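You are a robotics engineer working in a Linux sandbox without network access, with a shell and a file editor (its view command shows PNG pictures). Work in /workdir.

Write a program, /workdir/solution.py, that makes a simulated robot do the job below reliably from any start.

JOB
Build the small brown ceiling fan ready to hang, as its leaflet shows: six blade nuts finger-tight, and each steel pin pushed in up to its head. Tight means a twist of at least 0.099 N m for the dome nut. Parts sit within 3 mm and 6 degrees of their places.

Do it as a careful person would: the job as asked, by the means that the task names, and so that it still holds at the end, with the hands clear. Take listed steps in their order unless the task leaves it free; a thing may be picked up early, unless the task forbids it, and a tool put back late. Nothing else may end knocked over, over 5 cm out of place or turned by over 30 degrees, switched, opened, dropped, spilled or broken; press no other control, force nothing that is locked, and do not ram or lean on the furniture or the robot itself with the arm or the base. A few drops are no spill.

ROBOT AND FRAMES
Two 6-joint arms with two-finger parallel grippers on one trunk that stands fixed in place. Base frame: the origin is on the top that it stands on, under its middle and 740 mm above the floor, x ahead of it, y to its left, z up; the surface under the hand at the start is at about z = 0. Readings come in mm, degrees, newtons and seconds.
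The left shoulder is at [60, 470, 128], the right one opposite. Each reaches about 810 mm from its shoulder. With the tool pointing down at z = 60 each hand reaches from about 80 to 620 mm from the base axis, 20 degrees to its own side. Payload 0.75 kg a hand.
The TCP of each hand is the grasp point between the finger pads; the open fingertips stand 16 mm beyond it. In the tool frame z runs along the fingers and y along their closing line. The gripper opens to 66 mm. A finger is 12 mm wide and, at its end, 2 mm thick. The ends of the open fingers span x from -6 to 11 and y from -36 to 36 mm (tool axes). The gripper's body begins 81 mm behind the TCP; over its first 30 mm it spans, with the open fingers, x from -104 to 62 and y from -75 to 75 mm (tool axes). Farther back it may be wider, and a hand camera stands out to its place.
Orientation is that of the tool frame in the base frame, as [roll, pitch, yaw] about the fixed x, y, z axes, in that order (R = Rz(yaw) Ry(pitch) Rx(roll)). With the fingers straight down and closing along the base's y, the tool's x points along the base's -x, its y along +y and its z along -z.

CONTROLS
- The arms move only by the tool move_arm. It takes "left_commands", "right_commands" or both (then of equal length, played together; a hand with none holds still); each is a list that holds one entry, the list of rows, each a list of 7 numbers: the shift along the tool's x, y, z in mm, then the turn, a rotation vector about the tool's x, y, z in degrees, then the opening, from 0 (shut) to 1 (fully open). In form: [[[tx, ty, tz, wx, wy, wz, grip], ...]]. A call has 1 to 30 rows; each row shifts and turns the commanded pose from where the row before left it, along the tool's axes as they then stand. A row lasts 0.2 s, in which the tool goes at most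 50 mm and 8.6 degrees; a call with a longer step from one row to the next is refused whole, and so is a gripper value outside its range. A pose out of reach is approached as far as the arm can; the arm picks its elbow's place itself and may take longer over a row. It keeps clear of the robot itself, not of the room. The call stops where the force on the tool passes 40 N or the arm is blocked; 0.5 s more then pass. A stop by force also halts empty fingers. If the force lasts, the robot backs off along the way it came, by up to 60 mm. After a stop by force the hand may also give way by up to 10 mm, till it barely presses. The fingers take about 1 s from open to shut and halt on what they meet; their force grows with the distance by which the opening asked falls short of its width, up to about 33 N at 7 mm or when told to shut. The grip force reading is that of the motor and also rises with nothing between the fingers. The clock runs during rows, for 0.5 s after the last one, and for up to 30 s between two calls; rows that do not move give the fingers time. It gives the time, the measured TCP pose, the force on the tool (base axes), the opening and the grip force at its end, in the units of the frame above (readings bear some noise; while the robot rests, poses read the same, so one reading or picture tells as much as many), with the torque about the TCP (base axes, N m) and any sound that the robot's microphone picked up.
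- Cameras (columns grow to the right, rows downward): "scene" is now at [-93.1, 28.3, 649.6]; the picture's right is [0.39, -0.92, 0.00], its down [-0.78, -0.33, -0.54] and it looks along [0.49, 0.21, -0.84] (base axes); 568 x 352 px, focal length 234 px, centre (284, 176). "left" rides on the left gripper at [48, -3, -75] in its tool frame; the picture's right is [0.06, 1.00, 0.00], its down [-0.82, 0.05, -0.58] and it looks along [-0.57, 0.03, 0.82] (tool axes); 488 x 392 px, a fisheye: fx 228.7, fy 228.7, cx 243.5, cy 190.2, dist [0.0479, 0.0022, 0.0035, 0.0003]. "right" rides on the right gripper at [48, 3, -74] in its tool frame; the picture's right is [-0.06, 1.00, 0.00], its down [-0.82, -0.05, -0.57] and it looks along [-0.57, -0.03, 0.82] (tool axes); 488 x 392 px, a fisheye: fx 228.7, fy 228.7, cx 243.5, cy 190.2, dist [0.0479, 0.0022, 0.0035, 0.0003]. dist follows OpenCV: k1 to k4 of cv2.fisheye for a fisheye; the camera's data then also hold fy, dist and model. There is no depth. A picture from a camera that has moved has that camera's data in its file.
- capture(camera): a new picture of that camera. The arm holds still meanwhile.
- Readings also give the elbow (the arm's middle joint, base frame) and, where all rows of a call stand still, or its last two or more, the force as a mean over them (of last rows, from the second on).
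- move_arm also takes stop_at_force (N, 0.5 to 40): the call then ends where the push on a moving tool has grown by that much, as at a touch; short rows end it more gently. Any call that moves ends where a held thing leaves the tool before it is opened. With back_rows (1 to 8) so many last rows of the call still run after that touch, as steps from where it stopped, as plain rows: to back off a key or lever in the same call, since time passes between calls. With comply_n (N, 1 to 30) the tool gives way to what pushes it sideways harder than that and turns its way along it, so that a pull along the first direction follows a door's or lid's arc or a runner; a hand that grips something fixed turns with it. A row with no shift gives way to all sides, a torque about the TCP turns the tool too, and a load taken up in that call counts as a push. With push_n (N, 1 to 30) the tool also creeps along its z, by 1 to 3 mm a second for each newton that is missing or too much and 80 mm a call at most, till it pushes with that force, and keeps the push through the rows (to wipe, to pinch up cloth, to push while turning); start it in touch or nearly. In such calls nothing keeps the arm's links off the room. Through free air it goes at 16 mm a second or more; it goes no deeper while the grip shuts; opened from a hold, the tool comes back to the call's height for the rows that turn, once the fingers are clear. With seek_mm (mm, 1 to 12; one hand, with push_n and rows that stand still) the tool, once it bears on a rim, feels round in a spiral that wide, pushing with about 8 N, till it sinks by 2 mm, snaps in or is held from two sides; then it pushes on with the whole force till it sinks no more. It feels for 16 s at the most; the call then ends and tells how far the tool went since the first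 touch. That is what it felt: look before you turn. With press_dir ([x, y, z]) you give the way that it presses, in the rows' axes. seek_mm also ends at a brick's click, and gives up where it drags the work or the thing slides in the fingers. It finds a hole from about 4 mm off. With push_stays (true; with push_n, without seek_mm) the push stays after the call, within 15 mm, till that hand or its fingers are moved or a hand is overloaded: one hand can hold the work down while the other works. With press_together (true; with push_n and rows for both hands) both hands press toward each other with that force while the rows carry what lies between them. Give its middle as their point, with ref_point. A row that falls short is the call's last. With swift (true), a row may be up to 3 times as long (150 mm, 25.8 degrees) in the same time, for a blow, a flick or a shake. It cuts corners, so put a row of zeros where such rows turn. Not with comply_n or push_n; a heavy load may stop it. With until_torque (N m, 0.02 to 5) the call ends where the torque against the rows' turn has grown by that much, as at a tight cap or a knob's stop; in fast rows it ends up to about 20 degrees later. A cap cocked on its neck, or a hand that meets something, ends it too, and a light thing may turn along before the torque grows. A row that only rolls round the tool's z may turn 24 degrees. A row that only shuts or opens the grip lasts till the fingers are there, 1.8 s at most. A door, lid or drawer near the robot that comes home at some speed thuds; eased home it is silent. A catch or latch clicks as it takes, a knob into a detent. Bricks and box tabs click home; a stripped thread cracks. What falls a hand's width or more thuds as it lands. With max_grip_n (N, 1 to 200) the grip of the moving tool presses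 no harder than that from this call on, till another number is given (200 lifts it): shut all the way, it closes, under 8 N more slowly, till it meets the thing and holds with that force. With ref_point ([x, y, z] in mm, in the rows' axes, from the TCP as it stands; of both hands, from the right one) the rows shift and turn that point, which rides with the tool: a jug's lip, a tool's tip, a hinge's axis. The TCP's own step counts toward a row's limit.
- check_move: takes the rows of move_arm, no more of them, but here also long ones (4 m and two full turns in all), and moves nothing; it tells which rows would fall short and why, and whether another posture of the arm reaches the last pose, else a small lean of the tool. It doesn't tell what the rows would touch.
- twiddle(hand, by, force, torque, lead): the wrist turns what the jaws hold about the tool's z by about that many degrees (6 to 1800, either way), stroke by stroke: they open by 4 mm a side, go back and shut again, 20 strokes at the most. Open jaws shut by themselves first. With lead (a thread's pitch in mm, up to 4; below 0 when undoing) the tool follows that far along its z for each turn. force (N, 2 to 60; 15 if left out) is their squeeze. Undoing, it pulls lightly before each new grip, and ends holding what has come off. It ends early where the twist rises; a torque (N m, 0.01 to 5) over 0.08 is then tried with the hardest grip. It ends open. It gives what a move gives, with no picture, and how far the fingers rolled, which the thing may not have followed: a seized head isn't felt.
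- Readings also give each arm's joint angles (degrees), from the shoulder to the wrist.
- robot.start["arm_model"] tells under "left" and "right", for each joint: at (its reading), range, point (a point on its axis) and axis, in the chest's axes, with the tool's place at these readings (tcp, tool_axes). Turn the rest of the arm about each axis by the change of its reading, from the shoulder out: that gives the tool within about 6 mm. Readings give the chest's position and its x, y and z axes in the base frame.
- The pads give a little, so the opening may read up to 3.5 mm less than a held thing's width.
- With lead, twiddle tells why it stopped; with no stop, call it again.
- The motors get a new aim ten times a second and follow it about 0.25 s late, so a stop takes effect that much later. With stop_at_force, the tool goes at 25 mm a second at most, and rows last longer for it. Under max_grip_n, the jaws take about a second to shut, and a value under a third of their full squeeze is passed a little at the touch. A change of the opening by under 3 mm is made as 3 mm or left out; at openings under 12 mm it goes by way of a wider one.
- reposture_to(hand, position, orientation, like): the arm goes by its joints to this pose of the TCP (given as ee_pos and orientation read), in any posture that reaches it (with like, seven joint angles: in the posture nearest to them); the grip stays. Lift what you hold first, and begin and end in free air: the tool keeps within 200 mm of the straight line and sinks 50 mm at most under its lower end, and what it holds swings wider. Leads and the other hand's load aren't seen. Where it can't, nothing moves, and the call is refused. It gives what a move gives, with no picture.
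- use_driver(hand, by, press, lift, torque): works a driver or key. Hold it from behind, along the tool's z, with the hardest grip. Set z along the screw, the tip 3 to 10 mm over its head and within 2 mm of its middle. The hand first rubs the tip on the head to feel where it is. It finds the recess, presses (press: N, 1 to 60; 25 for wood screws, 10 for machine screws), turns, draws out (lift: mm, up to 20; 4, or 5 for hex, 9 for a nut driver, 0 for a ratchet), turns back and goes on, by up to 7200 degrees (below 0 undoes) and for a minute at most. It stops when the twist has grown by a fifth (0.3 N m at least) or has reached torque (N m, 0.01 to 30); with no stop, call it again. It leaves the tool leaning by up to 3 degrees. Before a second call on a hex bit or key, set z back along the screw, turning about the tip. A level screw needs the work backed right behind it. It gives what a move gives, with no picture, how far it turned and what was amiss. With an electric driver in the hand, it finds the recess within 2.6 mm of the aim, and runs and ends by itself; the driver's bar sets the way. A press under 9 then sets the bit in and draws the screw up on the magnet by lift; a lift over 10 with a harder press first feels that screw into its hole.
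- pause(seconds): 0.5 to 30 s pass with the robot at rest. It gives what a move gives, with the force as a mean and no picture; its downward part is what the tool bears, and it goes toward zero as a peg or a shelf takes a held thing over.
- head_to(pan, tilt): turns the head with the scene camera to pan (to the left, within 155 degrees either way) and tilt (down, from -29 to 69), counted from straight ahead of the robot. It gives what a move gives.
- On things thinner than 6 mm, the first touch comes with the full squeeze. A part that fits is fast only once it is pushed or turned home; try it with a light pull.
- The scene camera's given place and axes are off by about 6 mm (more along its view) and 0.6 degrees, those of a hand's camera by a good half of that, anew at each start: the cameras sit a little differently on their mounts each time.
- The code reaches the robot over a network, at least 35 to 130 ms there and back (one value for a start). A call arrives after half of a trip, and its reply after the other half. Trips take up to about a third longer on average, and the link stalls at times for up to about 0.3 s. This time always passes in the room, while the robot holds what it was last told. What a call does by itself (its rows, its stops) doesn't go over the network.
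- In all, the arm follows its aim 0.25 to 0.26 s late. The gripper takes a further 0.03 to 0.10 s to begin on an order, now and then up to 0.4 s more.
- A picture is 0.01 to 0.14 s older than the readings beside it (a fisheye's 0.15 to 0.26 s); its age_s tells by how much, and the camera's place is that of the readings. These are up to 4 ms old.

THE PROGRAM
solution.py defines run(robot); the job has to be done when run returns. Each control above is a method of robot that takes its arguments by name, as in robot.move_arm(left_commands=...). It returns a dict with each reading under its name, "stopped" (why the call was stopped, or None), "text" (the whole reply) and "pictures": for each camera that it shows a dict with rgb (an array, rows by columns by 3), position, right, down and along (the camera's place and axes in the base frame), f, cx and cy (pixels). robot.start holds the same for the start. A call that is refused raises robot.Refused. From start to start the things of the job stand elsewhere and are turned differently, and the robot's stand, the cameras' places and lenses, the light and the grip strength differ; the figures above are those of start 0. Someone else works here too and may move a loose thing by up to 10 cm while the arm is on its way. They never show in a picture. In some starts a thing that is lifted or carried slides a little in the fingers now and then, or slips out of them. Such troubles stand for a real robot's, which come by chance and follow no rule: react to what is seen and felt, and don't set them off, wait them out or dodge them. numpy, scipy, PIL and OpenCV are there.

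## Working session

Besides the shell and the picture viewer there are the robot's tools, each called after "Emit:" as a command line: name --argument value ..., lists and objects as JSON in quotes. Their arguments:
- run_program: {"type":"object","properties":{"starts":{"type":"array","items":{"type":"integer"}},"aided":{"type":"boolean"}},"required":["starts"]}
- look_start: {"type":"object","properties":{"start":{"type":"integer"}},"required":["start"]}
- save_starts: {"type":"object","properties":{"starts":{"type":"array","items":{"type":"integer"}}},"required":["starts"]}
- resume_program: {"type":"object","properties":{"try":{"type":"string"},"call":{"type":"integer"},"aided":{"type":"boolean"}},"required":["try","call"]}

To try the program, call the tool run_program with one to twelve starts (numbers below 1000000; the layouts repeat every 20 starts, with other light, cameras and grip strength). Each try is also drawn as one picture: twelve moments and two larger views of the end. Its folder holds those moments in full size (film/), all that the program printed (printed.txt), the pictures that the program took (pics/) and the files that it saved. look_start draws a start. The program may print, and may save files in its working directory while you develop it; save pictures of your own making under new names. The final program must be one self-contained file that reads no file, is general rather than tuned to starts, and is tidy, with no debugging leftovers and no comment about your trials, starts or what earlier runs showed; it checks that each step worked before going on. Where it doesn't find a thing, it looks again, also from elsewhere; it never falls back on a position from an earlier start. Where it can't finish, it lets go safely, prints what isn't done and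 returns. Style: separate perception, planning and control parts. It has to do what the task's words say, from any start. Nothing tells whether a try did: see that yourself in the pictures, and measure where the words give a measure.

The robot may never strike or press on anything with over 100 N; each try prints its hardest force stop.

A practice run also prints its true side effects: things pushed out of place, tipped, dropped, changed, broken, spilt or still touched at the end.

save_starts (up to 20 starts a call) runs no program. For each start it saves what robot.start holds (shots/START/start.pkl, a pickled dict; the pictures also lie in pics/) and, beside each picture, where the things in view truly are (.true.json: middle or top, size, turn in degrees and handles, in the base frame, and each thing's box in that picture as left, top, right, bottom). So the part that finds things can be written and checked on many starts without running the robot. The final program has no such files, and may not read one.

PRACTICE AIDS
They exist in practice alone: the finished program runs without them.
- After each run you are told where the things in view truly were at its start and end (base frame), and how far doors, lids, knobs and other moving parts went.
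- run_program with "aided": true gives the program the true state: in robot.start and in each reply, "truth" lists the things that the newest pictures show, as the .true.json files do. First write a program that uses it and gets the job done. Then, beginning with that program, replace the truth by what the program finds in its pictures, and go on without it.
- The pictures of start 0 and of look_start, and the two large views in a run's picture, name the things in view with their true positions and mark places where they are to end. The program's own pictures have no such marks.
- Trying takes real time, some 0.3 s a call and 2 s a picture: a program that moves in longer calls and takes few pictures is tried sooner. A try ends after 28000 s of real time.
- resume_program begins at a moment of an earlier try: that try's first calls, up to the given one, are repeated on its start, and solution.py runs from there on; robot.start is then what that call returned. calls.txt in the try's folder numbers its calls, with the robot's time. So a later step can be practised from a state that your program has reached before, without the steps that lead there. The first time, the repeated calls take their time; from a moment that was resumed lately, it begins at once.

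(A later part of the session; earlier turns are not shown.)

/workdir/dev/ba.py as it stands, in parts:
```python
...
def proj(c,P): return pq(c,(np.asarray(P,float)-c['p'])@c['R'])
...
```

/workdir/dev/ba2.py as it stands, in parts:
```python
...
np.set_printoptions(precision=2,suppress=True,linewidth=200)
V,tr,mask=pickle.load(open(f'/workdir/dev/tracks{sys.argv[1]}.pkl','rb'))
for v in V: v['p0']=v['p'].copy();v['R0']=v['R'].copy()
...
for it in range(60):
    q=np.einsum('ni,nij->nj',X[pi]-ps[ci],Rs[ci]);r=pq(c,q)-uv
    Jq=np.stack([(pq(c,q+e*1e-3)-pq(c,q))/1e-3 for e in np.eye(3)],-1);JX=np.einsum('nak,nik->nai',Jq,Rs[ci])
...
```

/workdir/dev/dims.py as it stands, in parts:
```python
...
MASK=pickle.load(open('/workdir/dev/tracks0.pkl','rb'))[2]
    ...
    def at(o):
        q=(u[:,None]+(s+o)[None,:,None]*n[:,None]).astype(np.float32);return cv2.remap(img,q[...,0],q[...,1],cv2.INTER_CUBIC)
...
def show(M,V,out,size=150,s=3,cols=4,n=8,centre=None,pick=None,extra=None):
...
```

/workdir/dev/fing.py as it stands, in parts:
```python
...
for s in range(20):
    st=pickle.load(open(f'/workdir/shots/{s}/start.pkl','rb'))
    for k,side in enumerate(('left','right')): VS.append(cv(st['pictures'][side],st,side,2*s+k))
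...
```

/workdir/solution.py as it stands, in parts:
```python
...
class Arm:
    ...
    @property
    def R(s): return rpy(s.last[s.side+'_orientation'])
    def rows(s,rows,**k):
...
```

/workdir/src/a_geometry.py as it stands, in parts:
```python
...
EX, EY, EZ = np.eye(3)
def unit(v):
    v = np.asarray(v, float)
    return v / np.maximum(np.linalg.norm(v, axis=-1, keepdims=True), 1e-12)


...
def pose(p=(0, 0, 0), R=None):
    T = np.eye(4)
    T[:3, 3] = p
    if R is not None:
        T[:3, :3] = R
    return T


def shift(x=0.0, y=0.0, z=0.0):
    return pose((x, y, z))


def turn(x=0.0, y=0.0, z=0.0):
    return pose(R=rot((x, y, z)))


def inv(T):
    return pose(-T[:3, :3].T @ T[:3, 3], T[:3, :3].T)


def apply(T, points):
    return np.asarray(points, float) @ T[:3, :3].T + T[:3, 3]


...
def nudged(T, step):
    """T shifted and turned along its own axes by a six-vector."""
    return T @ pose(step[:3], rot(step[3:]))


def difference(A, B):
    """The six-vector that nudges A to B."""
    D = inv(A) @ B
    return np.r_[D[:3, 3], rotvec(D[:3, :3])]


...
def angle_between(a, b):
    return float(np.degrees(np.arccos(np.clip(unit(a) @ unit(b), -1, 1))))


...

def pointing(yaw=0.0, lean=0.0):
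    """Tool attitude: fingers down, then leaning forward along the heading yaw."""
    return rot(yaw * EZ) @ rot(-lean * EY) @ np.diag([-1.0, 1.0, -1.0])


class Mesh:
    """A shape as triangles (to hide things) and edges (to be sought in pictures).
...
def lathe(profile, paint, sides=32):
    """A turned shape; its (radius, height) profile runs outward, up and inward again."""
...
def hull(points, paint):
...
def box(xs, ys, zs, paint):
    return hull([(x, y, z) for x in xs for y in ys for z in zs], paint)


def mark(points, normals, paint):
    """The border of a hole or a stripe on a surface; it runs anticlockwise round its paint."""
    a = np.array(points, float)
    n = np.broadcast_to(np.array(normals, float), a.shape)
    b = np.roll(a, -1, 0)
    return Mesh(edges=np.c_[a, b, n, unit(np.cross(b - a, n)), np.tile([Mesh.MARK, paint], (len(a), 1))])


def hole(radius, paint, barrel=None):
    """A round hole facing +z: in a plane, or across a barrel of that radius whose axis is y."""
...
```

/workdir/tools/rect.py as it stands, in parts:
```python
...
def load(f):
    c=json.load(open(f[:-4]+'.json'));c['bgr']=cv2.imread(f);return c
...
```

View /workdir/view/a.png

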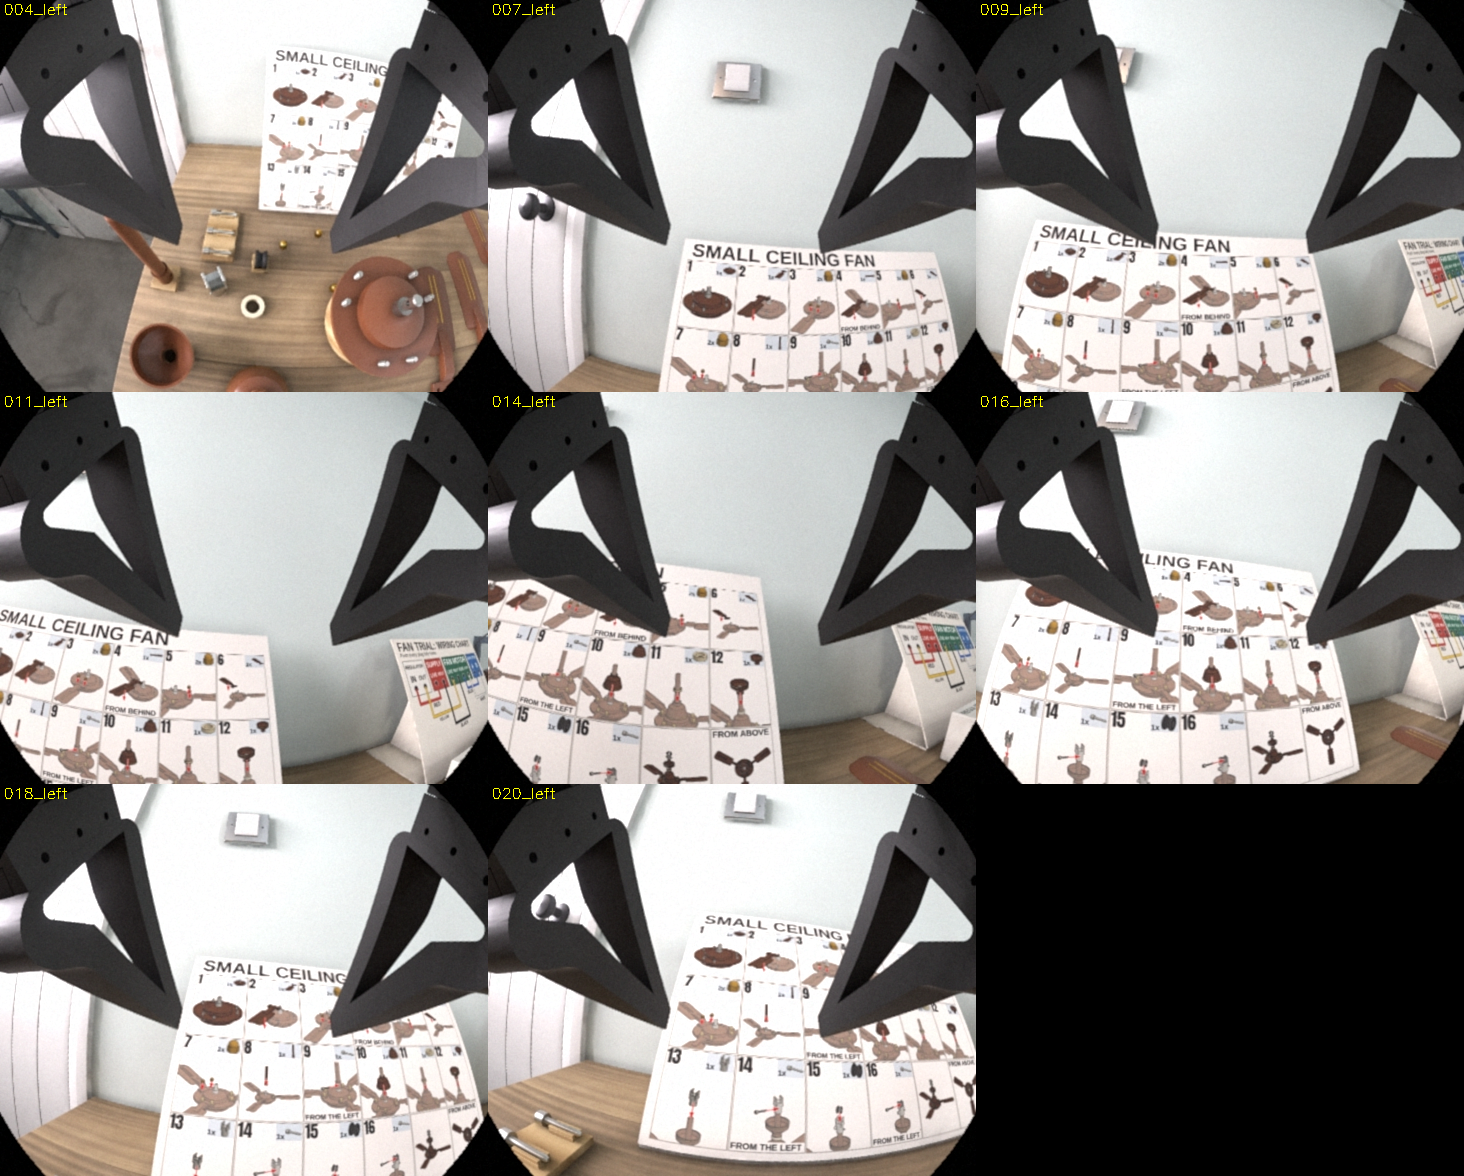

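```bash
cd /workdir
python3 - <<'E'
import sys;sys.path[:0]=['dev','src']
from dims import *
for s in range(0,20,3):
    st=pickle.load(open(f'shots/{s}/start.pkl','rb'));print(s,st['chest position'],st['arm_model']['left']['point'][1],st['pictures']['scene']['position'],st['head pan, tilt'],st['left_ee_pos'])
G=np.array([(x,y,0) for x in range(150,520,8) for y in range(-300,500,8)],float)
for f in('W0','W3','W8','V2'):
    V=pickle.load(open(f'dev/{f}.pkl','rb'));print(f,len(V));o=[]
    for c in V[::5]:
        q=(G-c['p'])@c['R'];u=proj(c,G[q[:,2]>0]).round().astype(int);u=u[(u[:,0]>0)&(u[:,0]<487)&(u[:,1]>0)&(u[:,1]<391)];u=u[MASK[u[:,1],u[:,0]]>0]
        if len(u)<50: continue
        l=np.log(c['rgb'][u[:,1],u[:,0]]+4.);o.append(np.median([l[:,0]-l[:,1],l[:,1]-l[:,2],l[:,1]],1))
    print(np.array(o).T)
E
```

```text
0 [0.0, -0.0, 127.9] [60.0, 470.0, 0.0] [-93.1  28.3 649.6] [22.9, 57.5] [326.7, 452.8, 324.1]
3 [0.0, -0.2, 128.1] [60.0, 470.0, 0.0] [-81.6   7.1 656.9] [5.2, 52.0] [284.6, 439.1, 350.5]
6 [0.1, 0.1, 128.1] [60.0, 470.0, 0.0] [-84.1  14.6 655. ] [10.8, 53.4] [345.6, 454.3, 331.8]
9 [0.1, 0.1, 128.0] [60.0, 470.0, 0.0] [-80.2   8.6 659.1] [6.2, 50.4] [285.4, 306.5, 351.1]
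12 [0.0, 0.1, 128.2] [60.0, 470.0, 0.0] [-95.1  19.7 644.9] [16.8, 61.4] [356.7, 461.9, 320.1]
15 [-0.1, -0.0, 128.0] [60.0, 470.0, 0.0] [-88.9   8.1 648.5] [6.5, 58.4] [365.9, 413.0, 266.3]
18 [0.1, -0.0, 127.9] [60.0, 470.0, 0.0] [-89.8   6.2 647.3] [5.0, 59.3] [365.8, 461.3, 297.1]
W0 82
[[0.18 0.18 0.19 0.19 0.19 0.17 0.18 0.19 0.17 0.18 0.18 0.18 0.24 0.17 0.18 0.17 0.18]
 [0.19 0.2  0.19 0.2  0.19 0.2  0.18 0.2  0.2  0.19 0.2  0.2  0.19 0.2  0.21 0.2  0.21]
 [4.97 4.74 4.81 4.87 4.62 4.96 4.71 4.79 4.98 4.85 4.98 4.75 4.71 4.85 4.93 4.91 4.99]]
W3 60
[[0.2  0.19 0.18 0.19 0.19 0.19 0.18 0.2  0.19 0.19 0.19 0.2 ]
 [0.22 0.22 0.19 0.23 0.2  0.23 0.18 0.23 0.22 0.22 0.23 0.22]
 [4.64 4.61 4.73 4.56 4.67 4.56 4.69 4.41 4.64 4.51 4.6  4.6 ]]
W8 66
[[0.22 0.24 0.25 0.22 0.21 0.21 0.22 0.22 0.22 0.4  0.24 0.2  0.2  0.21]
 [0.28 0.28 0.29 0.27 0.28 0.28 0.28 0.28 0.28 0.31 0.29 0.27 0.26 0.28]
 [4.73 4.63 4.6  4.89 4.77 4.81 4.68 4.68 4.58 4.67 4.9  5.06 4.96 4.94]]
V2 60
[[0.21 0.22 0.24 0.22 0.25 0.21 0.21 0.22 0.21 0.21 0.21 0.23]
 [0.28 0.28 0.28 0.29 0.29 0.28 0.27 0.29 0.28 0.28 0.28 0.29]
 [4.73 4.72 4.63 4.68 4.6  4.91 4.89 4.76 4.76 4.75 4.81 4.65]]
```

```bash
cd /workdir; python3 - <<'E'
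import sys;sys.path[:0]=['dev','src']
from dims import *
V=pickle.load(open('dev/W8.pkl','rb'))+pickle.load(open('dev/W0.pkl','rb'))
M=lathe([(0,0),(70,0),(70,40),(0,40)],0).at(shift(335,150))+lathe([(0,40),(65,40),(88,64),(88,72),(0,72)],0).at(shift(335,150))
low=[c for c in V if c['p'][2]<140 and 130<np.hypot(c['p'][0]-335,c['p'][1]-150)<330]
show(M,low,'view/a.png',size=260,s=1.5,n=4)
M=box((360,410),(465,515),(0,10),0)
show(M,V,'view/b.png',size=130,s=3,n=4)
M=box((420,540),(385,435),(0,8),0)+box((410,450),(320,350),(0,8),0)
show(M,V,'view/c.png',size=260,s=1.5,n=8)
cv2.imwrite('view/a.png',np.vstack([cv2.imread(f'view/{k}.png') for k in 'abc']))
E
```

```text
(no output)
```

View /workdir/view/a.png

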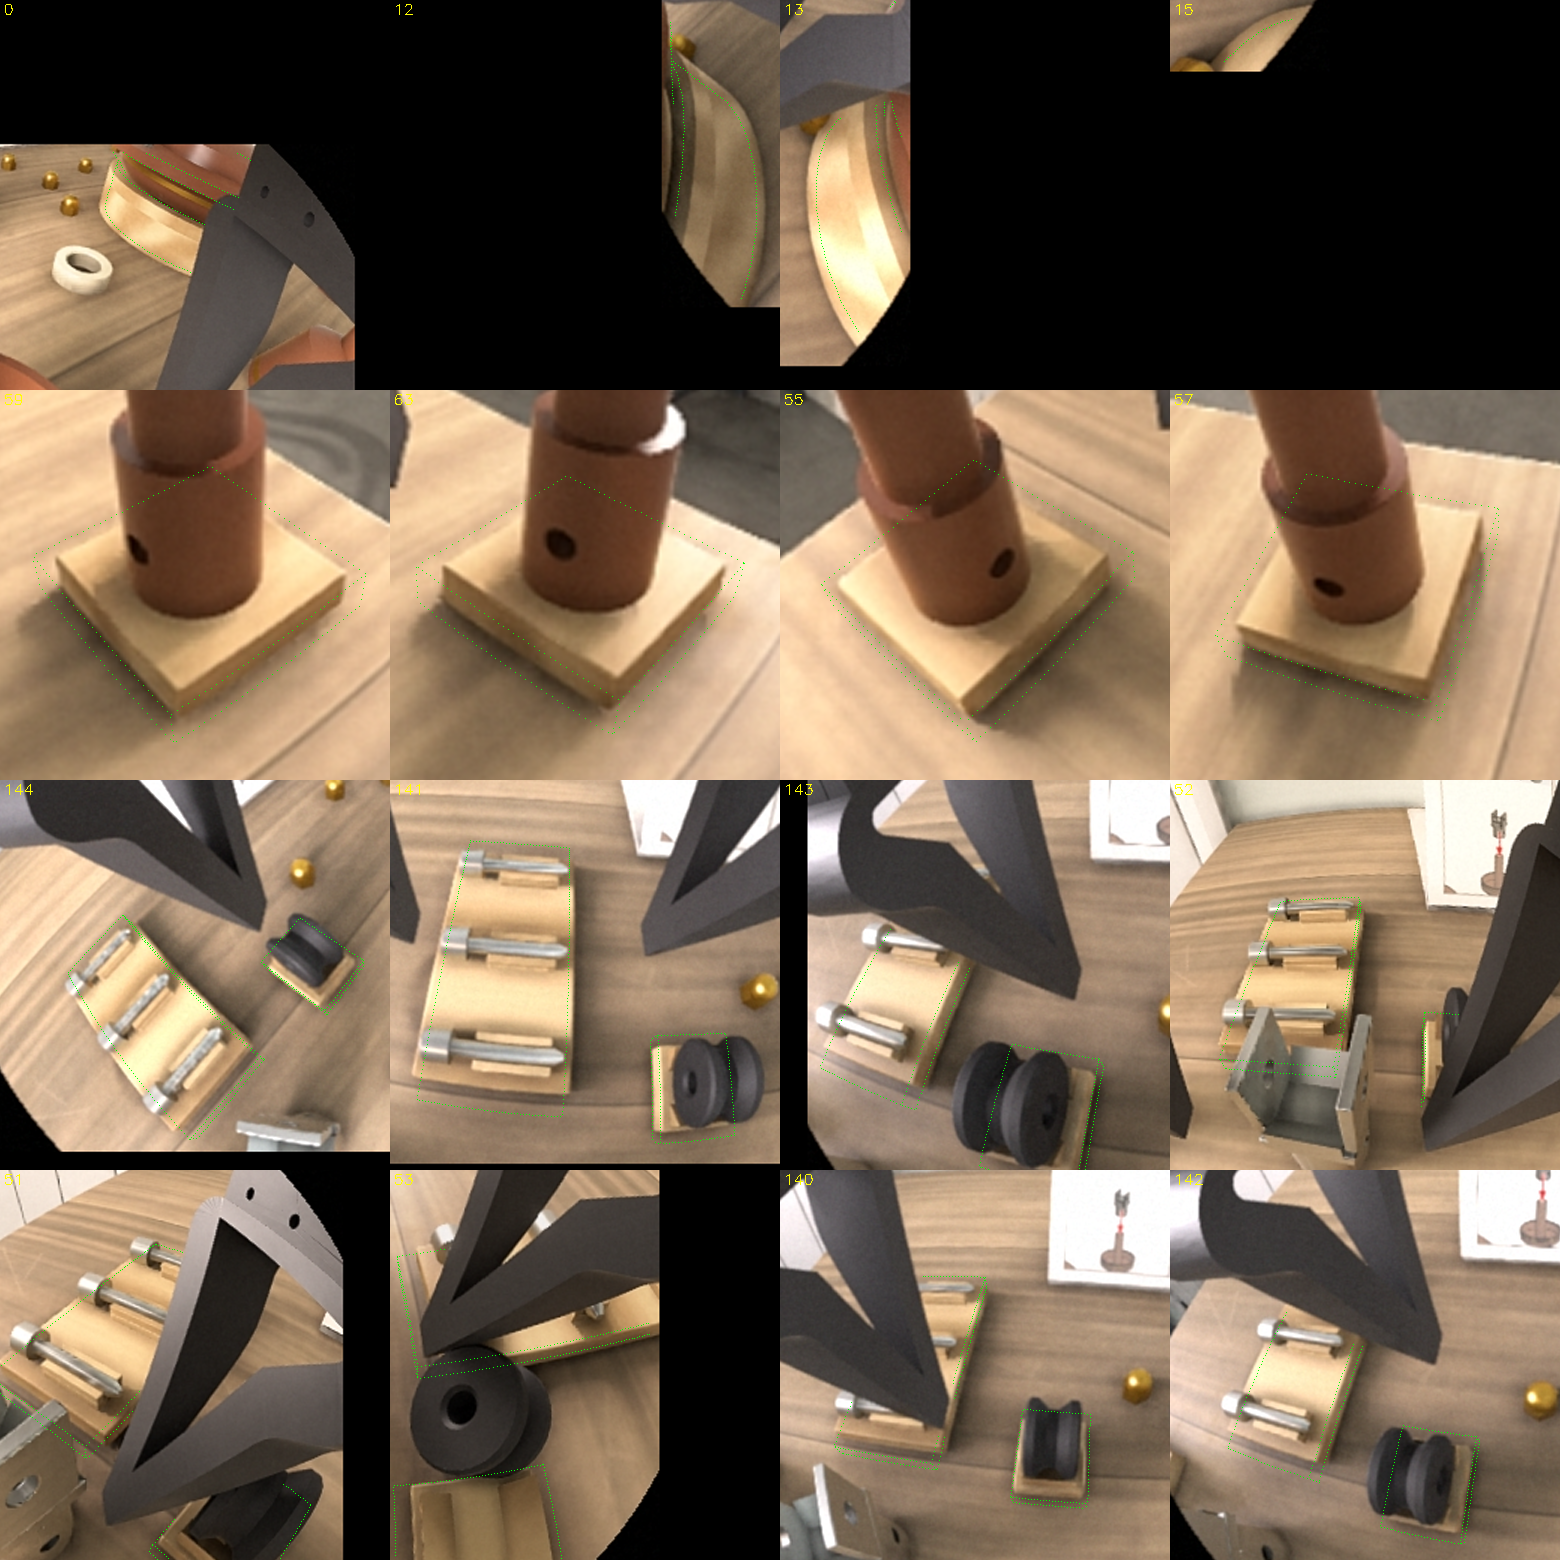

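```bash
cd /workdir; python3 - <<'E'
s=open('src/a_geometry.py').read()
s=s.replace('''def pointing(yaw=0.0''','''def carried(T):
    """The matrix that rewrites a six-vector from the axes of T into the outer ones."""
    R = T[:3, :3]
    return np.block([[R, np.radians(np.cross(T[:3, 3], R.T).T)], [0 * R, R]])


def spread(sigmas, frame=None, thing=None):
    """Covariance of the pose of a thing that may shift and turn along the axes of a frame."""
    A = np.eye(6) if frame is None else carried(inv(thing) @ frame)
    return A @ np.diag(np.square(sigmas)) @ A.T


def tilt_of(T):
    return angle_between(T[:3, 2], EZ)


def ramp(x, low, high):
    return np.clip((x - low) / (high - low), 0, 1)


def pointing(yaw=0.0''')
open('src/a_geometry.py','w').write(s)
E
cat > src/b_parts.py <<'E'


# ======================================================================================
# The parts of the kit and the shape of the hand
# ======================================================================================

BROWN, STEEL, BRASS, BLACK, CREAM, SHADE = range(6)

DECK, STUD_TOP, STUD_RADIUS, STUD_SIDE = 72.0, 88.5, 68.48, 22.25
COLLAR, SPINDLE_TOP = 110.0, 138.0
PLATE, ROD_LENGTH, PIN_LENGTH = 6.4, 190.0, 38.0
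ROD_HOLES, SHACKLE_HOLES = (15.0, 177.0), (15.0, 50.0)
FINGERTIP, FULL_OPENING = 16.0, 66.0


def drum(*levels, sides=16):
    """Corners of a convex turned lump, from (radius, height) pairs."""
    a = np.arange(sides) * 2 * np.pi / sides
    return np.vstack([np.c_[r * np.cos(a), r * np.sin(a), z + 0 * a] for r, z in levels])


def brick(xs, ys, zs):
    return np.array([(x, y, z) for x in xs for y in ys for z in zs], float)


def mirrored(points):
    return np.array([(x, side * y, z) for x, y, z in points for side in (-1, 1)], float)


def cross_hole(height, barrel, radius=3.2):
    return sum((hole(radius, SHADE, barrel).at(shift(z=height) @ turn(x=a)) for a in (90, -90)), Mesh())


class Kind:
    """A kind of part: its looks, the convex lumps that it fills and its symmetry about z."""

    def __init__(self, name, paint, mesh, lumps, core, period=0):
        self.name, self.paint, self.mesh, self.period = name, paint, mesh, period
        self.lumps = [Lump(points) for points in lumps]
        self.core = np.array(core, float)
        self.skin = np.vstack([lump.skin for lump in self.lumps])
        self.middle = (self.skin.min(0) + self.skin.max(0)) / 2
        self.radius = np.linalg.norm(self.skin - self.middle, axis=1).max()


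def stud_pairs():
    """Seats of the blades in the motor's frame."""
    return [turn(z=a) @ shift(STUD_RADIUS, 0, DECK) for a in (180, 300, 60)]


def make_motor():
    mesh = lathe([(0, 30), (66, 30), (70, 58), (88, 64), (88, DECK), (50, DECK), (50, 86), (30, 95), (12, 98),
                  (12, COLLAR), (0, COLLAR)], BROWN, 48).keep(lambda p: p[:, 2] > 62)
    mesh += lathe([(0, COLLAR), (7.5, COLLAR), (7.5, SPINDLE_TOP - 1.7), (5.8, SPINDLE_TOP), (0, SPINDLE_TOP)],
                  STEEL, 24) + cross_hole(COLLAR + ROD_HOLES[0], 7.5)
    lumps = [drum((76, 0), (76, 62), sides=24), drum((88.5, 60), (88.5, DECK), sides=32),
             drum((50, DECK), (50, 86), (30, 95), (12, 98)), drum((12, 98), (12, COLLAR)),
             drum((7.5, COLLAR), (7.5, SPINDLE_TOP))]
    height = STUD_TOP - DECK
    stud = lathe([(0, 0), (3.75, 0), (3.75, height - 1), (2.75, height), (0, height)], STEEL, 12)
    for seat in stud_pairs():
        for y in (-STUD_SIDE, STUD_SIDE):
            mesh += stud.at(seat @ shift(y=y))
            lumps.append(apply(seat @ shift(y=y), drum((3.75, 0), (3.75, height), sides=8)))
    return Kind("motor", BROWN, mesh, lumps, drum((80, DECK), (55, 74), (25, 90), sides=9), 120)


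def make_blade():
    plate = brick((-11.8, 14), (-33, 33), (0, PLATE))
    neck = mirrored([(12, 10.5, 0), (12, 10.5, 5), (25.5, 10.5, 16.5), (59, 10.5, 16.5), (104, 10.5, 6.6),
                     (104, 10.5, 0)])
    rim = [(60, 30), (70, 36), (209, 40), (225, 34), (232, 12)]
    vane = mirrored([(x, y, z) for x, y in rim for z in (0, 1)] + [(62, 10, 5.5), (228, 10, 5.5)])
    mesh = hull(plate, BROWN) + hull(neck, BROWN) + hull(vane, BROWN)
    for side in (-1, 1):
        mesh += hole(4.1, SHADE).at(shift(0, side * STUD_SIDE, PLATE))
        mesh += mark([(x, 6 * side + y, 5.5) for x, y in ((125, -1.35), (212, -1.35), (212, 1.35), (125, 1.35))],
                     EZ, BRASS)
    core = mirrored([(0, 12, 4), (0, 29, 4), (25, 4, 9), (45, 4, 9)] + [(x, 26, 2) for x in range(75, 226, 30)])
    return Kind("blade", BROWN, mesh, [plate, neck, vane], core, 360)


def make_nut():
    dome = [(6.0, 8.7), (5.5, 11.5), (3.2, 14.1), (0, 15)]
    mesh = lathe([(0, 0), (7.5, 0), (7.5, 8.7), (0, 8.7)], BRASS, 6) + lathe([(0, 8.7)] + dome, BRASS, 16)
    return Kind("nut", BRASS, mesh, [drum((7.5, 0), (7.5, 8.7), (3.5, 15), sides=8)],
                drum((3, 5), (2, 10), sides=3), 60)


def make_rod():
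    mesh = lathe([(0, 0), (14, 0), (14, 36), (10, 36), (10, ROD_LENGTH - 1.5), (8.5, ROD_LENGTH), (0, ROD_LENGTH)],
                 BROWN) + cross_hole(ROD_HOLES[0], 14) + cross_hole(ROD_HOLES[1], 10)
    return Kind("rod", BROWN, mesh, [drum((14, 0), (14, 36)), drum((10, 36), (10, ROD_LENGTH))],
                [(0, 0, z) for z in range(10, 190, 17)], 180)


def make_pin():
    """The pin's origin is under its head, and z runs to its point."""
    mesh = lathe([(0, -9.5), (6.25, -9.5), (6.25, 0), (3, 0), (3, 34.7), (0.8, PIN_LENGTH), (0, PIN_LENGTH)],
                 STEEL, 16)
    lumps = [drum((6.25, -9.5), (6.25, 0), sides=8), drum((3, 0), (3, PIN_LENGTH), sides=6)]
    return Kind("pin", STEEL, mesh, lumps, [(0, 0, z) for z in (-7, -5, -3, 5, 13, 21, 29)])


def make_bell():
    mesh = lathe([(42, 0), (45, 0), (33, 43), (17, 52), (17, 66), (11, 66), (11, 49), (31, 41), (42, 0)], BROWN)
    return Kind("bell canopy", BROWN, mesh, [drum((45, 0), (33, 43), (17, 52)), drum((17, 52), (17, 66))],
                drum((36, 14), (29, 40), (15, 58), sides=6))


def make_ring():
    mesh = lathe([(11, 0), (18, 0), (18, 12), (11, 12), (11, 0)], CREAM)
    return Kind("trim ring", CREAM, mesh, [drum((18, 0), (18, 12))], drum((14.5, 10), sides=8))


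def make_cup():
    mesh = lathe([(11, 0), (17, 0), (17, 12), (44, 38.6), (44, 54), (41, 54), (41, 39), (14.6, 13.6), (11, 13.6),
                  (11, 0)], BROWN)
    return Kind("cup canopy", BROWN, mesh, [drum((17, 0), (17, 12)), drum((17, 12), (44, 38.6), (44, 54))],
                drum((38, 48), (24, 26), sides=8))


def make_shackle():
    mesh = lathe([(0, 0), (14, 0), (14, 29.5), (0, 29.5)], STEEL) + cross_hole(SHACKLE_HOLES[0], 14)
    for side in (-1, 1):
        mesh += box((-12, 12), (10.5 * side, 14 * side), (29, 61), STEEL)
        mesh += hull(mirrored([(side * x, 14, z) for x, z in ((0, 29), (14, 29), (14, 42), (0, 31))]), STEEL)
        for y in (-14, 10.5):
            mesh += hole(3.2, SHADE).at(shift(0, side * y, SHACKLE_HOLES[1]) @ turn(x=90 * side))
    lumps = [drum((14, 0), (14, 29)), brick((-14, 14), (-14, 14), (29, 42)), brick((-12, 12), (-14, 14), (42, 61))]
    return Kind("shackle", STEEL, mesh, lumps, drum((6, 10), (7, 28), (7, 44), sides=4), 180)


def make_reel():
    half = [(4.3, 9.5), (13, 9.5), (15, 8.2), (15, 6), (11, 2.2)]
    profile = [(r, -z) for r, z in half] + half[::-1] + [(4.3, -9.5)]
    return Kind("reel", BLACK, lathe(profile, BLACK, 24), [drum((15, -9.5), (15, 9.5))],
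                drum((8, -4), (8, 4), sides=4))


MOTOR, BLADE, NUT, ROD, PIN = make_motor(), make_blade(), make_nut(), make_rod(), make_pin()
BELL, RING, CUP, SHACKLE, REEL = make_bell(), make_ring(), make_cup(), make_shackle(), make_reel()

# A finger's sections along the tool's z: z, x from and to, y from and to (beyond half the opening)
FINGER = np.array([(16, -1, 9.8, 0, 2), (0, -6.6, 12.5, 1.4, 9), (-38, -20, 20, 5, 27), (-53, -26, 29, 6.5, 35),
                   (-62, -24, 26, 2, 40), (-79, -20, 20, 0, 42)], float)
FINGER_EDGES = np.array([(9.6, -0.15, 15.8), (-0.8, -0.15, 16), (-26, 6.7, -54.9), (18.3, 6.1, -38.2),
                         (21, 28.9, -45.2)])
HAND_BODY = [brick((-18, 18), (-76, 76), (-103, -79)), brick((18, 62), (-23, 23), (-100, -78)),
             brick((-106, -18), (-23, 23), (-138, -98)), drum((38, -103), (38, -200), sides=10)]


def finger_corners(width, side):
    return np.array([(x, side * (y + width / 2), z) for z, x0, x1, y0, y1 in FINGER
                     for x, y in ((x0, y0), (x1, y0), (x1, y1), (x0, y1))]).reshape(-1, 4, 3)
E
cat >> src/a_geometry.py <<'E'


def thinned(points, spacing):
    """One of the points from each cell of a grid."""
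    return points[np.unique(np.round(points / spacing), axis=0, return_index=True)[1]]


class Lump:
    """A convex body: the planes of its faces, and points strewn over them."""

    def __init__(self, points, spacing=7.0):
        found = ConvexHull(points)
        self.planes = np.unique(found.equations.round(4), axis=0)
        self.middle = (points.min(0) + points.max(0)) / 2
        self.radius = np.linalg.norm(points - self.middle, axis=1).max()
        strewn = [points[found.vertices]]
        for corners in points[found.simplices]:
            n = int(np.linalg.norm(corners - np.roll(corners, 1, 0), axis=1).max() / spacing * 1.5) + 1
            i, j = np.triu_indices(n + 1)
            strewn.append(np.c_[i, j - i, n - j] @ corners / n)
        self.skin = np.vstack([strewn[0], thinned(np.vstack(strewn[1:]), spacing)])
E
cat > src/c_vision.py <<'E'


# ======================================================================================
# Perception: pictures, and the fitting of shapes to their edges
# ======================================================================================

def given_pose(picture):
    axes = np.array([picture["right"], picture["down"], picture["along"]], float).T
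    return pose(picture["position"], Rotation.from_matrix(axes).as_matrix())


def blurred(image, sigma):
    return cv2.GaussianBlur(image, (0, 0), sigma)


def lookup(image, uv):
    """An image's values at places between its pixels; uv has the shape rows x columns x 2."""
    uv = uv.astype(np.float32)
    return cv2.remap(image, uv[..., 0], uv[..., 1], cv2.INTER_LINEAR, borderMode=cv2.BORDER_REPLICATE)


class View:
    """A picture with its lens, the camera's pose T, and the mask of pixels that show the room."""

    def __init__(self, picture, T, tint=None):
        self.rgb, self.T = np.asarray(picture["rgb"]), T
        self.focal = np.array([picture["f"], picture.get("fy", picture["f"])])
        self.centre = np.array([picture["cx"], picture["cy"]])
        self.dist = picture.get("dist")
        self.size = np.array(self.rgb.shape[1::-1])
        self.free = np.zeros(self.rgb.shape[:2], np.uint8)
        self.free[3:-3, 3:-3] = 1
        if self.dist is not None:
            corners = cv2.connectedComponents((blurred(self.rgb.max(2), 2) < 12).astype(np.uint8))[1]
            rim = np.isin(corners, [k for k in corners[[0, 0, -1, -1], [0, -1, 0, -1]] if k])
            rows, columns = np.indices(rim.shape)
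            rim &= np.hypot(columns - self.centre[0], rows - self.centre[1]) > 0.5 * self.size[0]
            self.free[cv2.dilate(rim.astype(np.uint8), np.ones((13, 13))) > 0] = 0
        self.tint, self.maps = tint, {}

    @property
    def eye(self):
        return self.T[:3, 3]

    def bend(self, angle):
        k, s = self.dist, angle * angle
        return 1 + s * (k[0] + s * (k[1] + s * (k[2] + s * k[3])))

    def project(self, points):
        q = (points - self.eye) @ self.T[:3, :3]
        if self.dist is None:
            return self.centre + self.focal * q[..., :2] / np.maximum(q[..., 2:], 1e-3)
        r = np.maximum(np.hypot(q[..., :1], q[..., 1:2]), 1e-9)
        angle = np.arctan2(r, q[..., 2:])
        return self.centre + self.focal * q[..., :2] * angle * self.bend(np.minimum(angle, 1.5)) / r

    def rays(self, uv):
        q = (np.asarray(uv, float) - self.centre) / self.focal
        if self.dist is None:
            return unit(np.concatenate([q, 1 + 0 * q[..., :1]], -1)) @ self.T[:3, :3].T
        r = angle = np.linalg.norm(q, axis=-1, keepdims=True)
        for _ in range(8):
            angle = r / self.bend(angle)
        return np.concatenate([unit(q) * np.sin(angle), np.cos(angle)], -1) @ self.T[:3, :3].T

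    def on_level(self, uv, z=0.0):
        d = self.rays(uv)
        return self.eye + d * (z - self.eye[2]) / np.minimum(d[..., 2:], -1e-3)

    def pixels(self, uv):
        """Flat indices of the nearest pixels; those outside go to the masked border."""
        u = np.clip(np.rint(uv), 0, self.size - 1).astype(np.int32)
        return u[..., 1] * self.size[0] + u[..., 0]

    def shows(self, points):
        return self.free.ravel()[self.pixels(self.project(points))] > 0

    def mask_fingers(self, tool, width):
        s = np.linspace(0, 1, 5)[:, None, None, None]
        for side in (-1, 1):
            corners = apply(tool, finger_corners(width, side))
            for a, b in zip(corners, corners[1:]):
                rings = np.stack([a, b])
                uv = self.project(rings + s * (np.roll(rings, 1, 1) - rings)).reshape(-1, 2)
                outline = cv2.convexHull(np.rint(np.clip(uv, -2000, 2000)).astype(np.int32))
                cv2.fillConvexPoly(self.free, outline, 0)
                cv2.polylines(self.free, [outline], True, 0, 5)

    def cached(self, key, make):
        if key not in self.maps:
            self.maps[key] = make()
        return self.maps[key]

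    @property
    def smooth(self):
        return self.cached("smooth", lambda: blurred(self.rgb.astype(np.float32), 0.6))

    @property
    def colour(self):
        """Redness, yellowness and brightness, as logarithms."""
        def make():
            r, g, b = np.moveaxis(np.log(blurred(self.rgb.astype(np.float32), 0.8) + 4), 2, 0)
            return np.dstack([r - g, g - b, g])
        return self.cached("colour", make)

    def table_colour(self):
        """The median colour of the table top in front of the robot."""
        grid = brick(np.arange(130, 530, 8), np.arange(-500, 500, 8), [0])
        seen = self.colour.reshape(-1, 3)[self.pixels(self.project(grid[self.shows(grid)]))]
        if self.tint is not None:
            seen = seen[np.abs(seen[:, :2] - self.tint[:2]).max(1) < 0.05]
        return np.median(seen, axis=0) if len(seen) > 40 else self.tint

    def paint(self, paint):
        """For each pixel, from 0 to 1, how much it looks like that paint."""
        def make():
            table = self.cached("table", self.table_colour)
            tint = table if self.tint is None else self.tint
            red, yellow, light = np.moveaxis(self.colour - np.float32([*tint[:2], table[2]]), 2, 0)
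            grey = ramp(-red - yellow, 0.08, 0.22)
            return {BROWN: lambda: ramp(red - 0.2 * yellow, 0.04, 0.12) * ramp(yellow, 0.4, 0.28),
                    BRASS: lambda: ramp(yellow - 0.5 * np.maximum(red, 0), 0.15, 0.35),
                    STEEL: lambda: grey * ramp(light, -1.1, -0.7),
                    BLACK: lambda: ramp(-red - yellow, 0.02, 0.15) * ramp(light, -0.35, -0.7),
                    CREAM: lambda: ramp(light, 0.15, 0.4) * ramp(red, -0.02, -0.08),
                    SHADE: lambda: ramp(light, -0.5, -1.3)}[paint]().astype(np.float32)
        return self.cached(("paint", paint), make)

    def edge_maps(self, reach):
        """Strength of the edges within reach of each pixel, for eight directions of their normals."""
        def thin():
            image = self.colour * np.float32([3, 1.5, 1])
            gx, gy = (cv2.Sobel(image, cv2.CV_32F, *order, scale=0.125) for order in ((1, 0), (0, 1)))
            xx, xy, yy = (gx * gx).sum(2), (gx * gy).sum(2), (gy * gy).sum(2)
            slopes = [np.sqrt(np.abs(xx * c * c + 2 * xy * c * s + yy * s * s))
                      for c, s in drum((1, 0), sides=16)[:8, :2].astype(np.float32)]
            excess = [np.maximum(slopes[k] - 1.3 * slopes[k - 4] - 0.008, 0) for k in range(8)]
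            return [e / (e + 0.04) for e in excess]

        def make():
            kernel = cv2.getStructuringElement(cv2.MORPH_ELLIPSE, (2 * reach - 1,) * 2)
            wide = [cv2.dilate(e, kernel) for e in self.cached("thin", thin)]
            return np.stack([((e - 0.6 * cv2.blur(e, (10 * reach + 5,) * 2)) * self.free).ravel() for e in wide])
        return self.cached(("edges", reach), make)

    def forget(self):
        self.maps.clear()


def hidden(eye, points, triangles):
    """Which of the points lie behind one of the triangles."""
    t, d = (triangles - eye).astype(np.float32), (points - eye).astype(np.float32)
    if not len(t) or not len(d):
        return np.zeros(len(d), bool)
    axis = unit(unit(d).mean(0))
    cone = np.arccos(np.clip(unit(d) @ axis, -1, 1).min())
    centres, sizes = t.mean(1), np.linalg.norm(t - t.mean(1, keepdims=True), axis=2).max(1)
    ranges = np.linalg.norm(centres, axis=1)
    off = np.arccos(np.clip(centres @ axis / ranges, -1, 1)) - np.arcsin(np.minimum(sizes / ranges, 1))
    normals = np.cross(t[:, 1] - t[:, 0], t[:, 2] - t[:, 0])
    depths = (normals * t[:, 0]).sum(1)
    keep = (depths < 0) & ((off < cone) | (sizes > ranges))
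    t, behind = t[keep], d @ normals[keep].T < depths[keep]
    for i in range(3):
        behind &= d @ np.cross(t[:, i - 1], t[:, i]).T <= 0
    return behind.any(1)


class Outline:
    """Points along those edges of a mesh that a view shows, with outward normals in the picture."""

    def __init__(self, view, mesh, T, blockers, most=400):
        self.view = view
        eye = apply(inv(T), view.eye)
        e = mesh.edges
        sight = unit(eye - (e[:, :3] + e[:, 3:6]) / 2)
        f1, f2 = (e[:, 6:9] * sight).sum(1), (e[:, 9:12] * sight).sum(1)
        marks = e[:, 12] == Mesh.MARK
        rims = ((f1 > 0) != (f2 > 0)) & ~marks
        keep = np.where(marks, f1 > 0.25, rims | (e[:, 12] == Mesh.CREASE) & (f1 > 0))
        e, sight, marks, rims = e[keep], sight[keep], marks[keep], rims[keep]
        a, b = apply(T, e[:, :3]), apply(T, e[:, 3:6])
        ends = np.r_[0, np.cumsum(np.minimum(np.linalg.norm(view.project(a) - view.project(b), axis=1), 600))]
        self.spacing = max(2.0, ends[-1] / most / 2)
        s = np.arange(self.spacing / 2, ends[-1], self.spacing)
        i = np.searchsorted(ends, s) - 1
        points = a[i] + ((s - ends[i]) / (ends[i + 1] - ends[i]))[:, None] * (b[i] - a[i])
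        inside = view.shows(points)
        i, points = i[inside], points[inside]
        R = T[:3, :3]
        lift = np.where(marks[:, None], e[:, 6:9], unit(e[:, 6:9] + e[:, 9:12]))
        lifted = points + (0.25 * lift + 0.4 * sight)[i] @ R.T
        seen = ~hidden(view.eye, lifted, np.vstack([apply(T, mesh.triangles), blockers]))
        i, points = i[seen], points[seen]
        uv = view.project(points)
        along = unit(view.project(points + 0.05 * unit(b - a)[i]) - uv)
        outward = view.project(points + 0.05 * np.where(marks[:, None], e[:, 9:12], lift)[i] @ R.T) - uv
        normals = along[:, ::-1] * (-1, 1)
        self.normals = normals * np.where((normals * outward).sum(1) < 0, -1, 1)[:, None]
        self.local, self.paints = apply(inv(T), points), e[i, 13].astype(int)
        self.rims, self.borders = rims[i], (rims | marks)[i]

    def __len__(self):
        return len(self.local)

    def slopes(self, T):
        """The points' pixels, and how these move as the pose is nudged."""
        uv = self.view.project(apply(T, self.local))
        moves = [self.view.project(apply(nudged(T, step), self.local)) - uv for step in 0.01 * np.eye(6)]
        return uv, np.stack(moves, -1) / 0.01

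    def contrast(self, uv, gap):
        """How much more of its paint lies inside than outside each border point."""
        result = np.zeros(uv.shape[:-1], np.float32)
        for paint in np.unique(self.paints[self.borders]):
            k = self.borders & (self.paints == paint)
            image, step = self.view.paint(paint).ravel(), gap * self.normals[k]
            result[..., k] = (image[self.view.pixels(uv[..., k, :] - step)]
                              - image[self.view.pixels(uv[..., k, :] + step)])
        return result

    def crossings(self, uv, reach):
        """Offsets along the normals at which the picture has edges, and the strengths of these."""
        s = np.arange(-reach - 1, reach + 1.01, 0.5)
        line = uv[:, None] + s[:, None] * self.normals[:, None]
        along = self.normals[:, None, ::-1] * (-1, 1)
        profile = sum(lookup(self.view.smooth, line + k * along) for k in (-1, 0, 1)) / 3
        slope = np.linalg.norm(profile[:, 2:] - profile[:, :-2], axis=2)
        left, mid, right = slope[:, :-2], slope[:, 1:-1], slope[:, 2:]
        offsets = s[2:-2] + 0.25 * np.clip((left - right) / np.minimum(left - 2 * mid + right, -1e-6), -1, 1)
        relative = np.maximum(mid - 1.5, 0) / (profile[:, 2:-2].mean(2) + 25)
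        strengths = ((mid > left) & (mid >= right)) * relative ** 2 / (relative ** 2 + 0.07 ** 2)
        gain = self.contrast(np.moveaxis(line[:, 2:-2], 1, 0), 2.0).T
        return offsets, strengths * np.where(self.borders[:, None], 0.75 + 0.35 * gain, 0.6)


class Fit:
    """A fitted pose with its covariance, and how well the pictures bear it out."""

    def __init__(self, T, C, information=None, support=0.0, count=0, score=0.0, contrast=0.0):
        self.T, self.C, self.information = T, C, information
        self.support, self.count, self.score, self.contrast = support, count, score, contrast


def outlines(views, mesh, T, blockers, most=400):
    found = [Outline(view, mesh, T, blockers, most) for view in views]
    return [o for o in found if len(o) >= 6]


def search(mesh, T, C, views, blockers, keep):
    """The best few poses on a grid over all that the covariance C allows, with the grid's step in pixels."""
    found = outlines(views, mesh, T, blockers, 160)
    if not found:
        return [], 0
    slopes = [o.slopes(T) for o in found]
    values, vectors = np.linalg.eigh(C)
    root = vectors * np.sqrt(np.maximum(values, 0))
    across = np.vstack([np.einsum("ni,nij->nj", o.normals, J) for o, (_, J) in zip(found, slopes)]) @ root
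    powers, axes = np.linalg.eigh(2 * across.T @ across / len(across))
    pixels = np.sqrt(np.maximum(powers, 1e-9))
    if pixels.max() < 1.2:
        return [(0.0, T)], 1
    for reach in (1, 2, 3, 4, 6, 8, 12):
        counts = np.rint(2.4 * pixels / (reach + 1.2) - 0.2)
        if np.prod(2 * counts + 1) * len(across) < 2.5e6:
            break
    ranges = [np.arange(-n, n + 1) * (reach + 1.2) / p for n, p in zip(counts, pixels)]
    grid = np.stack(np.meshgrid(*ranges), -1).reshape(-1, 6)
    grid = grid[(grid ** 2).sum(1) < 8]
    steps = grid @ (root @ axes).T
    scores = -0.01 * (grid ** 2).sum(1)
    for o, (uv, J) in zip(found, slopes):
        places = np.float32(uv) + (np.float32(steps) @ np.float32(J.reshape(-1, 6).T)).reshape(len(steps), -1, 2)
        bins = np.rint(np.arctan2(o.normals[:, 1], o.normals[:, 0]) * 8 / np.pi).astype(int) % 8
        edges = o.view.edge_maps(reach)[bins, o.view.pixels(places)]
        scores += (edges + 0.4 * o.contrast(places, reach + 1.5)).sum(1) / len(across)
    best = []
    while len(best) < keep and scores.max() > (0.7 * best[0][0] if best else -9):
        k = scores.argmax()
        best.append((scores[k], nudged(T, steps[k])))
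        scores[np.linalg.norm((grid - grid[k]) * pixels, axis=1) < 1.9 * (reach + 1.2)] = -9
    return best, reach


def refine(mesh, T, guess, C, views, blockers, widths):
    """Draw the pose T to the nearest edges, within ever fewer pixels. The last unknown is the edges' swell."""
    prior = np.diag(np.full(7, 1 / 0.25 ** 2))
    prior[:6, :6] = np.linalg.inv(C + 1e-6 * np.eye(6))
    for width in widths:
        found = outlines(views, mesh, T, blockers)
        if not found:
            return Fit(guess, C)
        rows, offsets, strengths, contrasts = [], [], [], []
        for o in found:
            uv, J = o.slopes(T)
            rows.append(np.c_[np.einsum("ni,nij->nj", o.normals, J), o.borders])
            crossing, strength = o.crossings(uv, np.ceil(2.5 * width))
            offsets.append(crossing), strengths.append(strength), contrasts.append(o.contrast(uv, 2.0)[o.rims])
        A, offsets, strengths = np.vstack(rows), np.vstack(offsets), np.vstack(strengths)
        trust = min(1.0, 150 / len(A)) / 0.5 ** 2
        away, step = np.r_[difference(guess, T), 0], np.zeros(7)
        for sigma in width * np.array([1, 1, 0.85, 0.7, 0.7, 0.7]):
            weights = strengths * np.exp(-0.5 * ((offsets - (A @ step)[:, None]) / sigma) ** 2)
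            total = weights.sum(1)
            aims = (weights * offsets).sum(1) / (total + 1e-9)
            w = trust * total / (total + 0.25) / max(1.0, sigma)
            H = A.T @ (w[:, None] * A)
            step = np.linalg.solve(H + prior, A.T @ (w * aims) - prior @ away)
        T = nudged(T, step[:6])
    near = (strengths * np.exp(-0.5 * ((offsets - (A @ step)[:, None]) / 0.8) ** 2)).max(1)
    borders = A[:, 6] > 0
    support = float(np.minimum(near[borders] / 0.5, 1).mean()) if borders.any() else 0.0
    contrasts = np.concatenate(contrasts)
    contrast = float(contrasts.mean()) if len(contrasts) else 0.0
    surprise = (away + step) @ prior @ (away + step)
    information = H[:6, :6] - np.outer(H[:6, 6], H[:6, 6]) / (H[6, 6] + prior[6, 6])
    return Fit(T, np.linalg.inv(information + prior[:6, :6]), information, support, len(A),
               near.mean() + 0.2 * contrast - 0.003 * surprise, contrast)


def fit(mesh, guess, C, views, blockers=None, turns=(0,), keep=2):
    """The pose of a mesh that best suits the views, near a guess that is tried at some turns about its z."""
    blockers = np.zeros((0, 3, 3)) if blockers is None else blockers
    starts = []
    for angle in turns:
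        turned = guess @ turn(z=angle)
        A = carried(turn(z=-angle))
        best, reach = search(mesh, turned, A @ C @ A.T, views, blockers, keep)
        starts += [(score, T, turned, A @ C @ A.T, reach) for score, T in best]
    results = [Fit(guess, C, score=-9.0)]
    for _, T, turned, turned_C, reach in sorted(starts, key=lambda s: -s[0])[:keep + (len(turns) > 1)]:
        widths = [reach + 1.0] * (1 + (reach > 2)) + [2.0] * (reach > 1) + [1.3, 0.9]
        results.append(refine(mesh, T, turned, turned_C, views, blockers, widths))
    return max(results, key=lambda r: r.score if r.count else -9.0)
E
cat > tools/build.sh <<'E'
#!/bin/bash
# build.sh [extra files]: concatenates src/*.py (+extras) into solution.py ; also dev/sol.py without extras
cd /workdir; cat src/*.py > dev/sol.py; cat src/*.py "$@" > solution.py
E
chmod +x tools/build.sh
cat > dev/dbg.py <<'E'
import sys,pickle,time,glob,json,os;sys.path[:0]=['/workdir/dev']
exec(compile(''.join(open(f).read() for f in sorted(glob.glob('/workdir/src/*.py'))),'/workdir/dev/sol.py','exec'))
open('/workdir/dev/sol.py','w').write(''.join(open(f).read() for f in sorted(glob.glob('/workdir/src/*.py'))))
np.set_printoptions(precision=2,suppress=True,linewidth=200)
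NOB=np.zeros((0,3,3))
def draw(view,items=(),s=2,size=None,centre=None,mask=False,text=''):
    H,W=view.rgb.shape[:2];g=-1 if view.dist is not None else 1
    m=view.size/2 if centre is None else view.project(np.array(centre,float));w,h=(W,H) if size is None else (size,size)
    A=np.array([[g*s,0,s*w/2-g*s*m[0]],[0,g*s,s*h/2-g*s*m[1]]],float);src=view.rgb[...,::-1].copy()
    if mask: src[cv2.morphologyEx(view.free,cv2.MORPH_GRADIENT,np.ones((2,2)))>0]=(255,0,255)
    im=cv2.warpAffine(src,A,(int(w*s),int(h*s)),flags=cv2.INTER_CUBIC)
    for it in items:
        o=Outline(view,it[0],it[1],it[3] if len(it)>3 else NOB,2000)
        for p in view.project(apply(it[1],o.local))@A[:,:2].T+A[:,2]: cv2.circle(im,tuple(p.round().astype(int)),0,it[2] if len(it)>2 else (0,255,0),-1)
    cv2.putText(im,str(text),(3,14),0,.45,(0,255,255));return im
def sheet(ims,cols,out='/workdir/view/a.png'):
    h=max(i.shape[0] for i in ims);w=max(i.shape[1] for i in ims);M=np.zeros((h*-(-len(ims)//cols),w*cols,3),np.uint8)
    for k,i in enumerate(ims): M[k//cols*h:k//cols*h+i.shape[0],k%cols*w:k%cols*w+i.shape[1]]=i
    cv2.imwrite(out,M)
def start(s): return pickle.load(open(f'/workdir/shots/{s}/start.pkl','rb'))
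def readpose(r,side): return pose(r[side+'_ee_pos'],Rotation.from_euler('xyz',r[side+'_orientation'],degrees=True).as_matrix())
E
python3 - <<'E'
exec(open('/workdir/dev/dbg.py').read())
ims=[]
for s in (0,1,4,7,10,13):
    st=start(s);v=View(st['pictures']['left'],given_pose(st['pictures']['left']))
    T=readpose(st,'left');v.mask_fingers(T,66)
    t=time.time();P=[v.paint(k) for k in range(5)];print(time.time()-t,v.table_colour())
    im=(np.dstack([P[STEEL],P[BRASS],P[BROWN]])*255).astype(np.uint8)[::-1,::-1];im2=(np.dstack([P[BLACK],P[CREAM],P[CREAM]])*255).astype(np.uint8)[::-1,::-1]
    ims+=[draw(v,s=.55,mask=True,text=s),cv2.resize(im,None,fx=.55,fy=.55),cv2.resize(im2,None,fx=.55,fy=.55)]
sheet(ims,6)
E
```

```text
0.012902975082397461 [0.18 0.2  4.8 ]
0.010576248168945312 [0.19 0.31 5.02]
0.010033130645751953 [0.17 0.24 4.65]
0.010139226913452148 [0.2  0.26 4.77]
0.010609865188598633 [0.12 0.21 4.6 ]
0.009948253631591797 [0.15 0.23 4.49]
```

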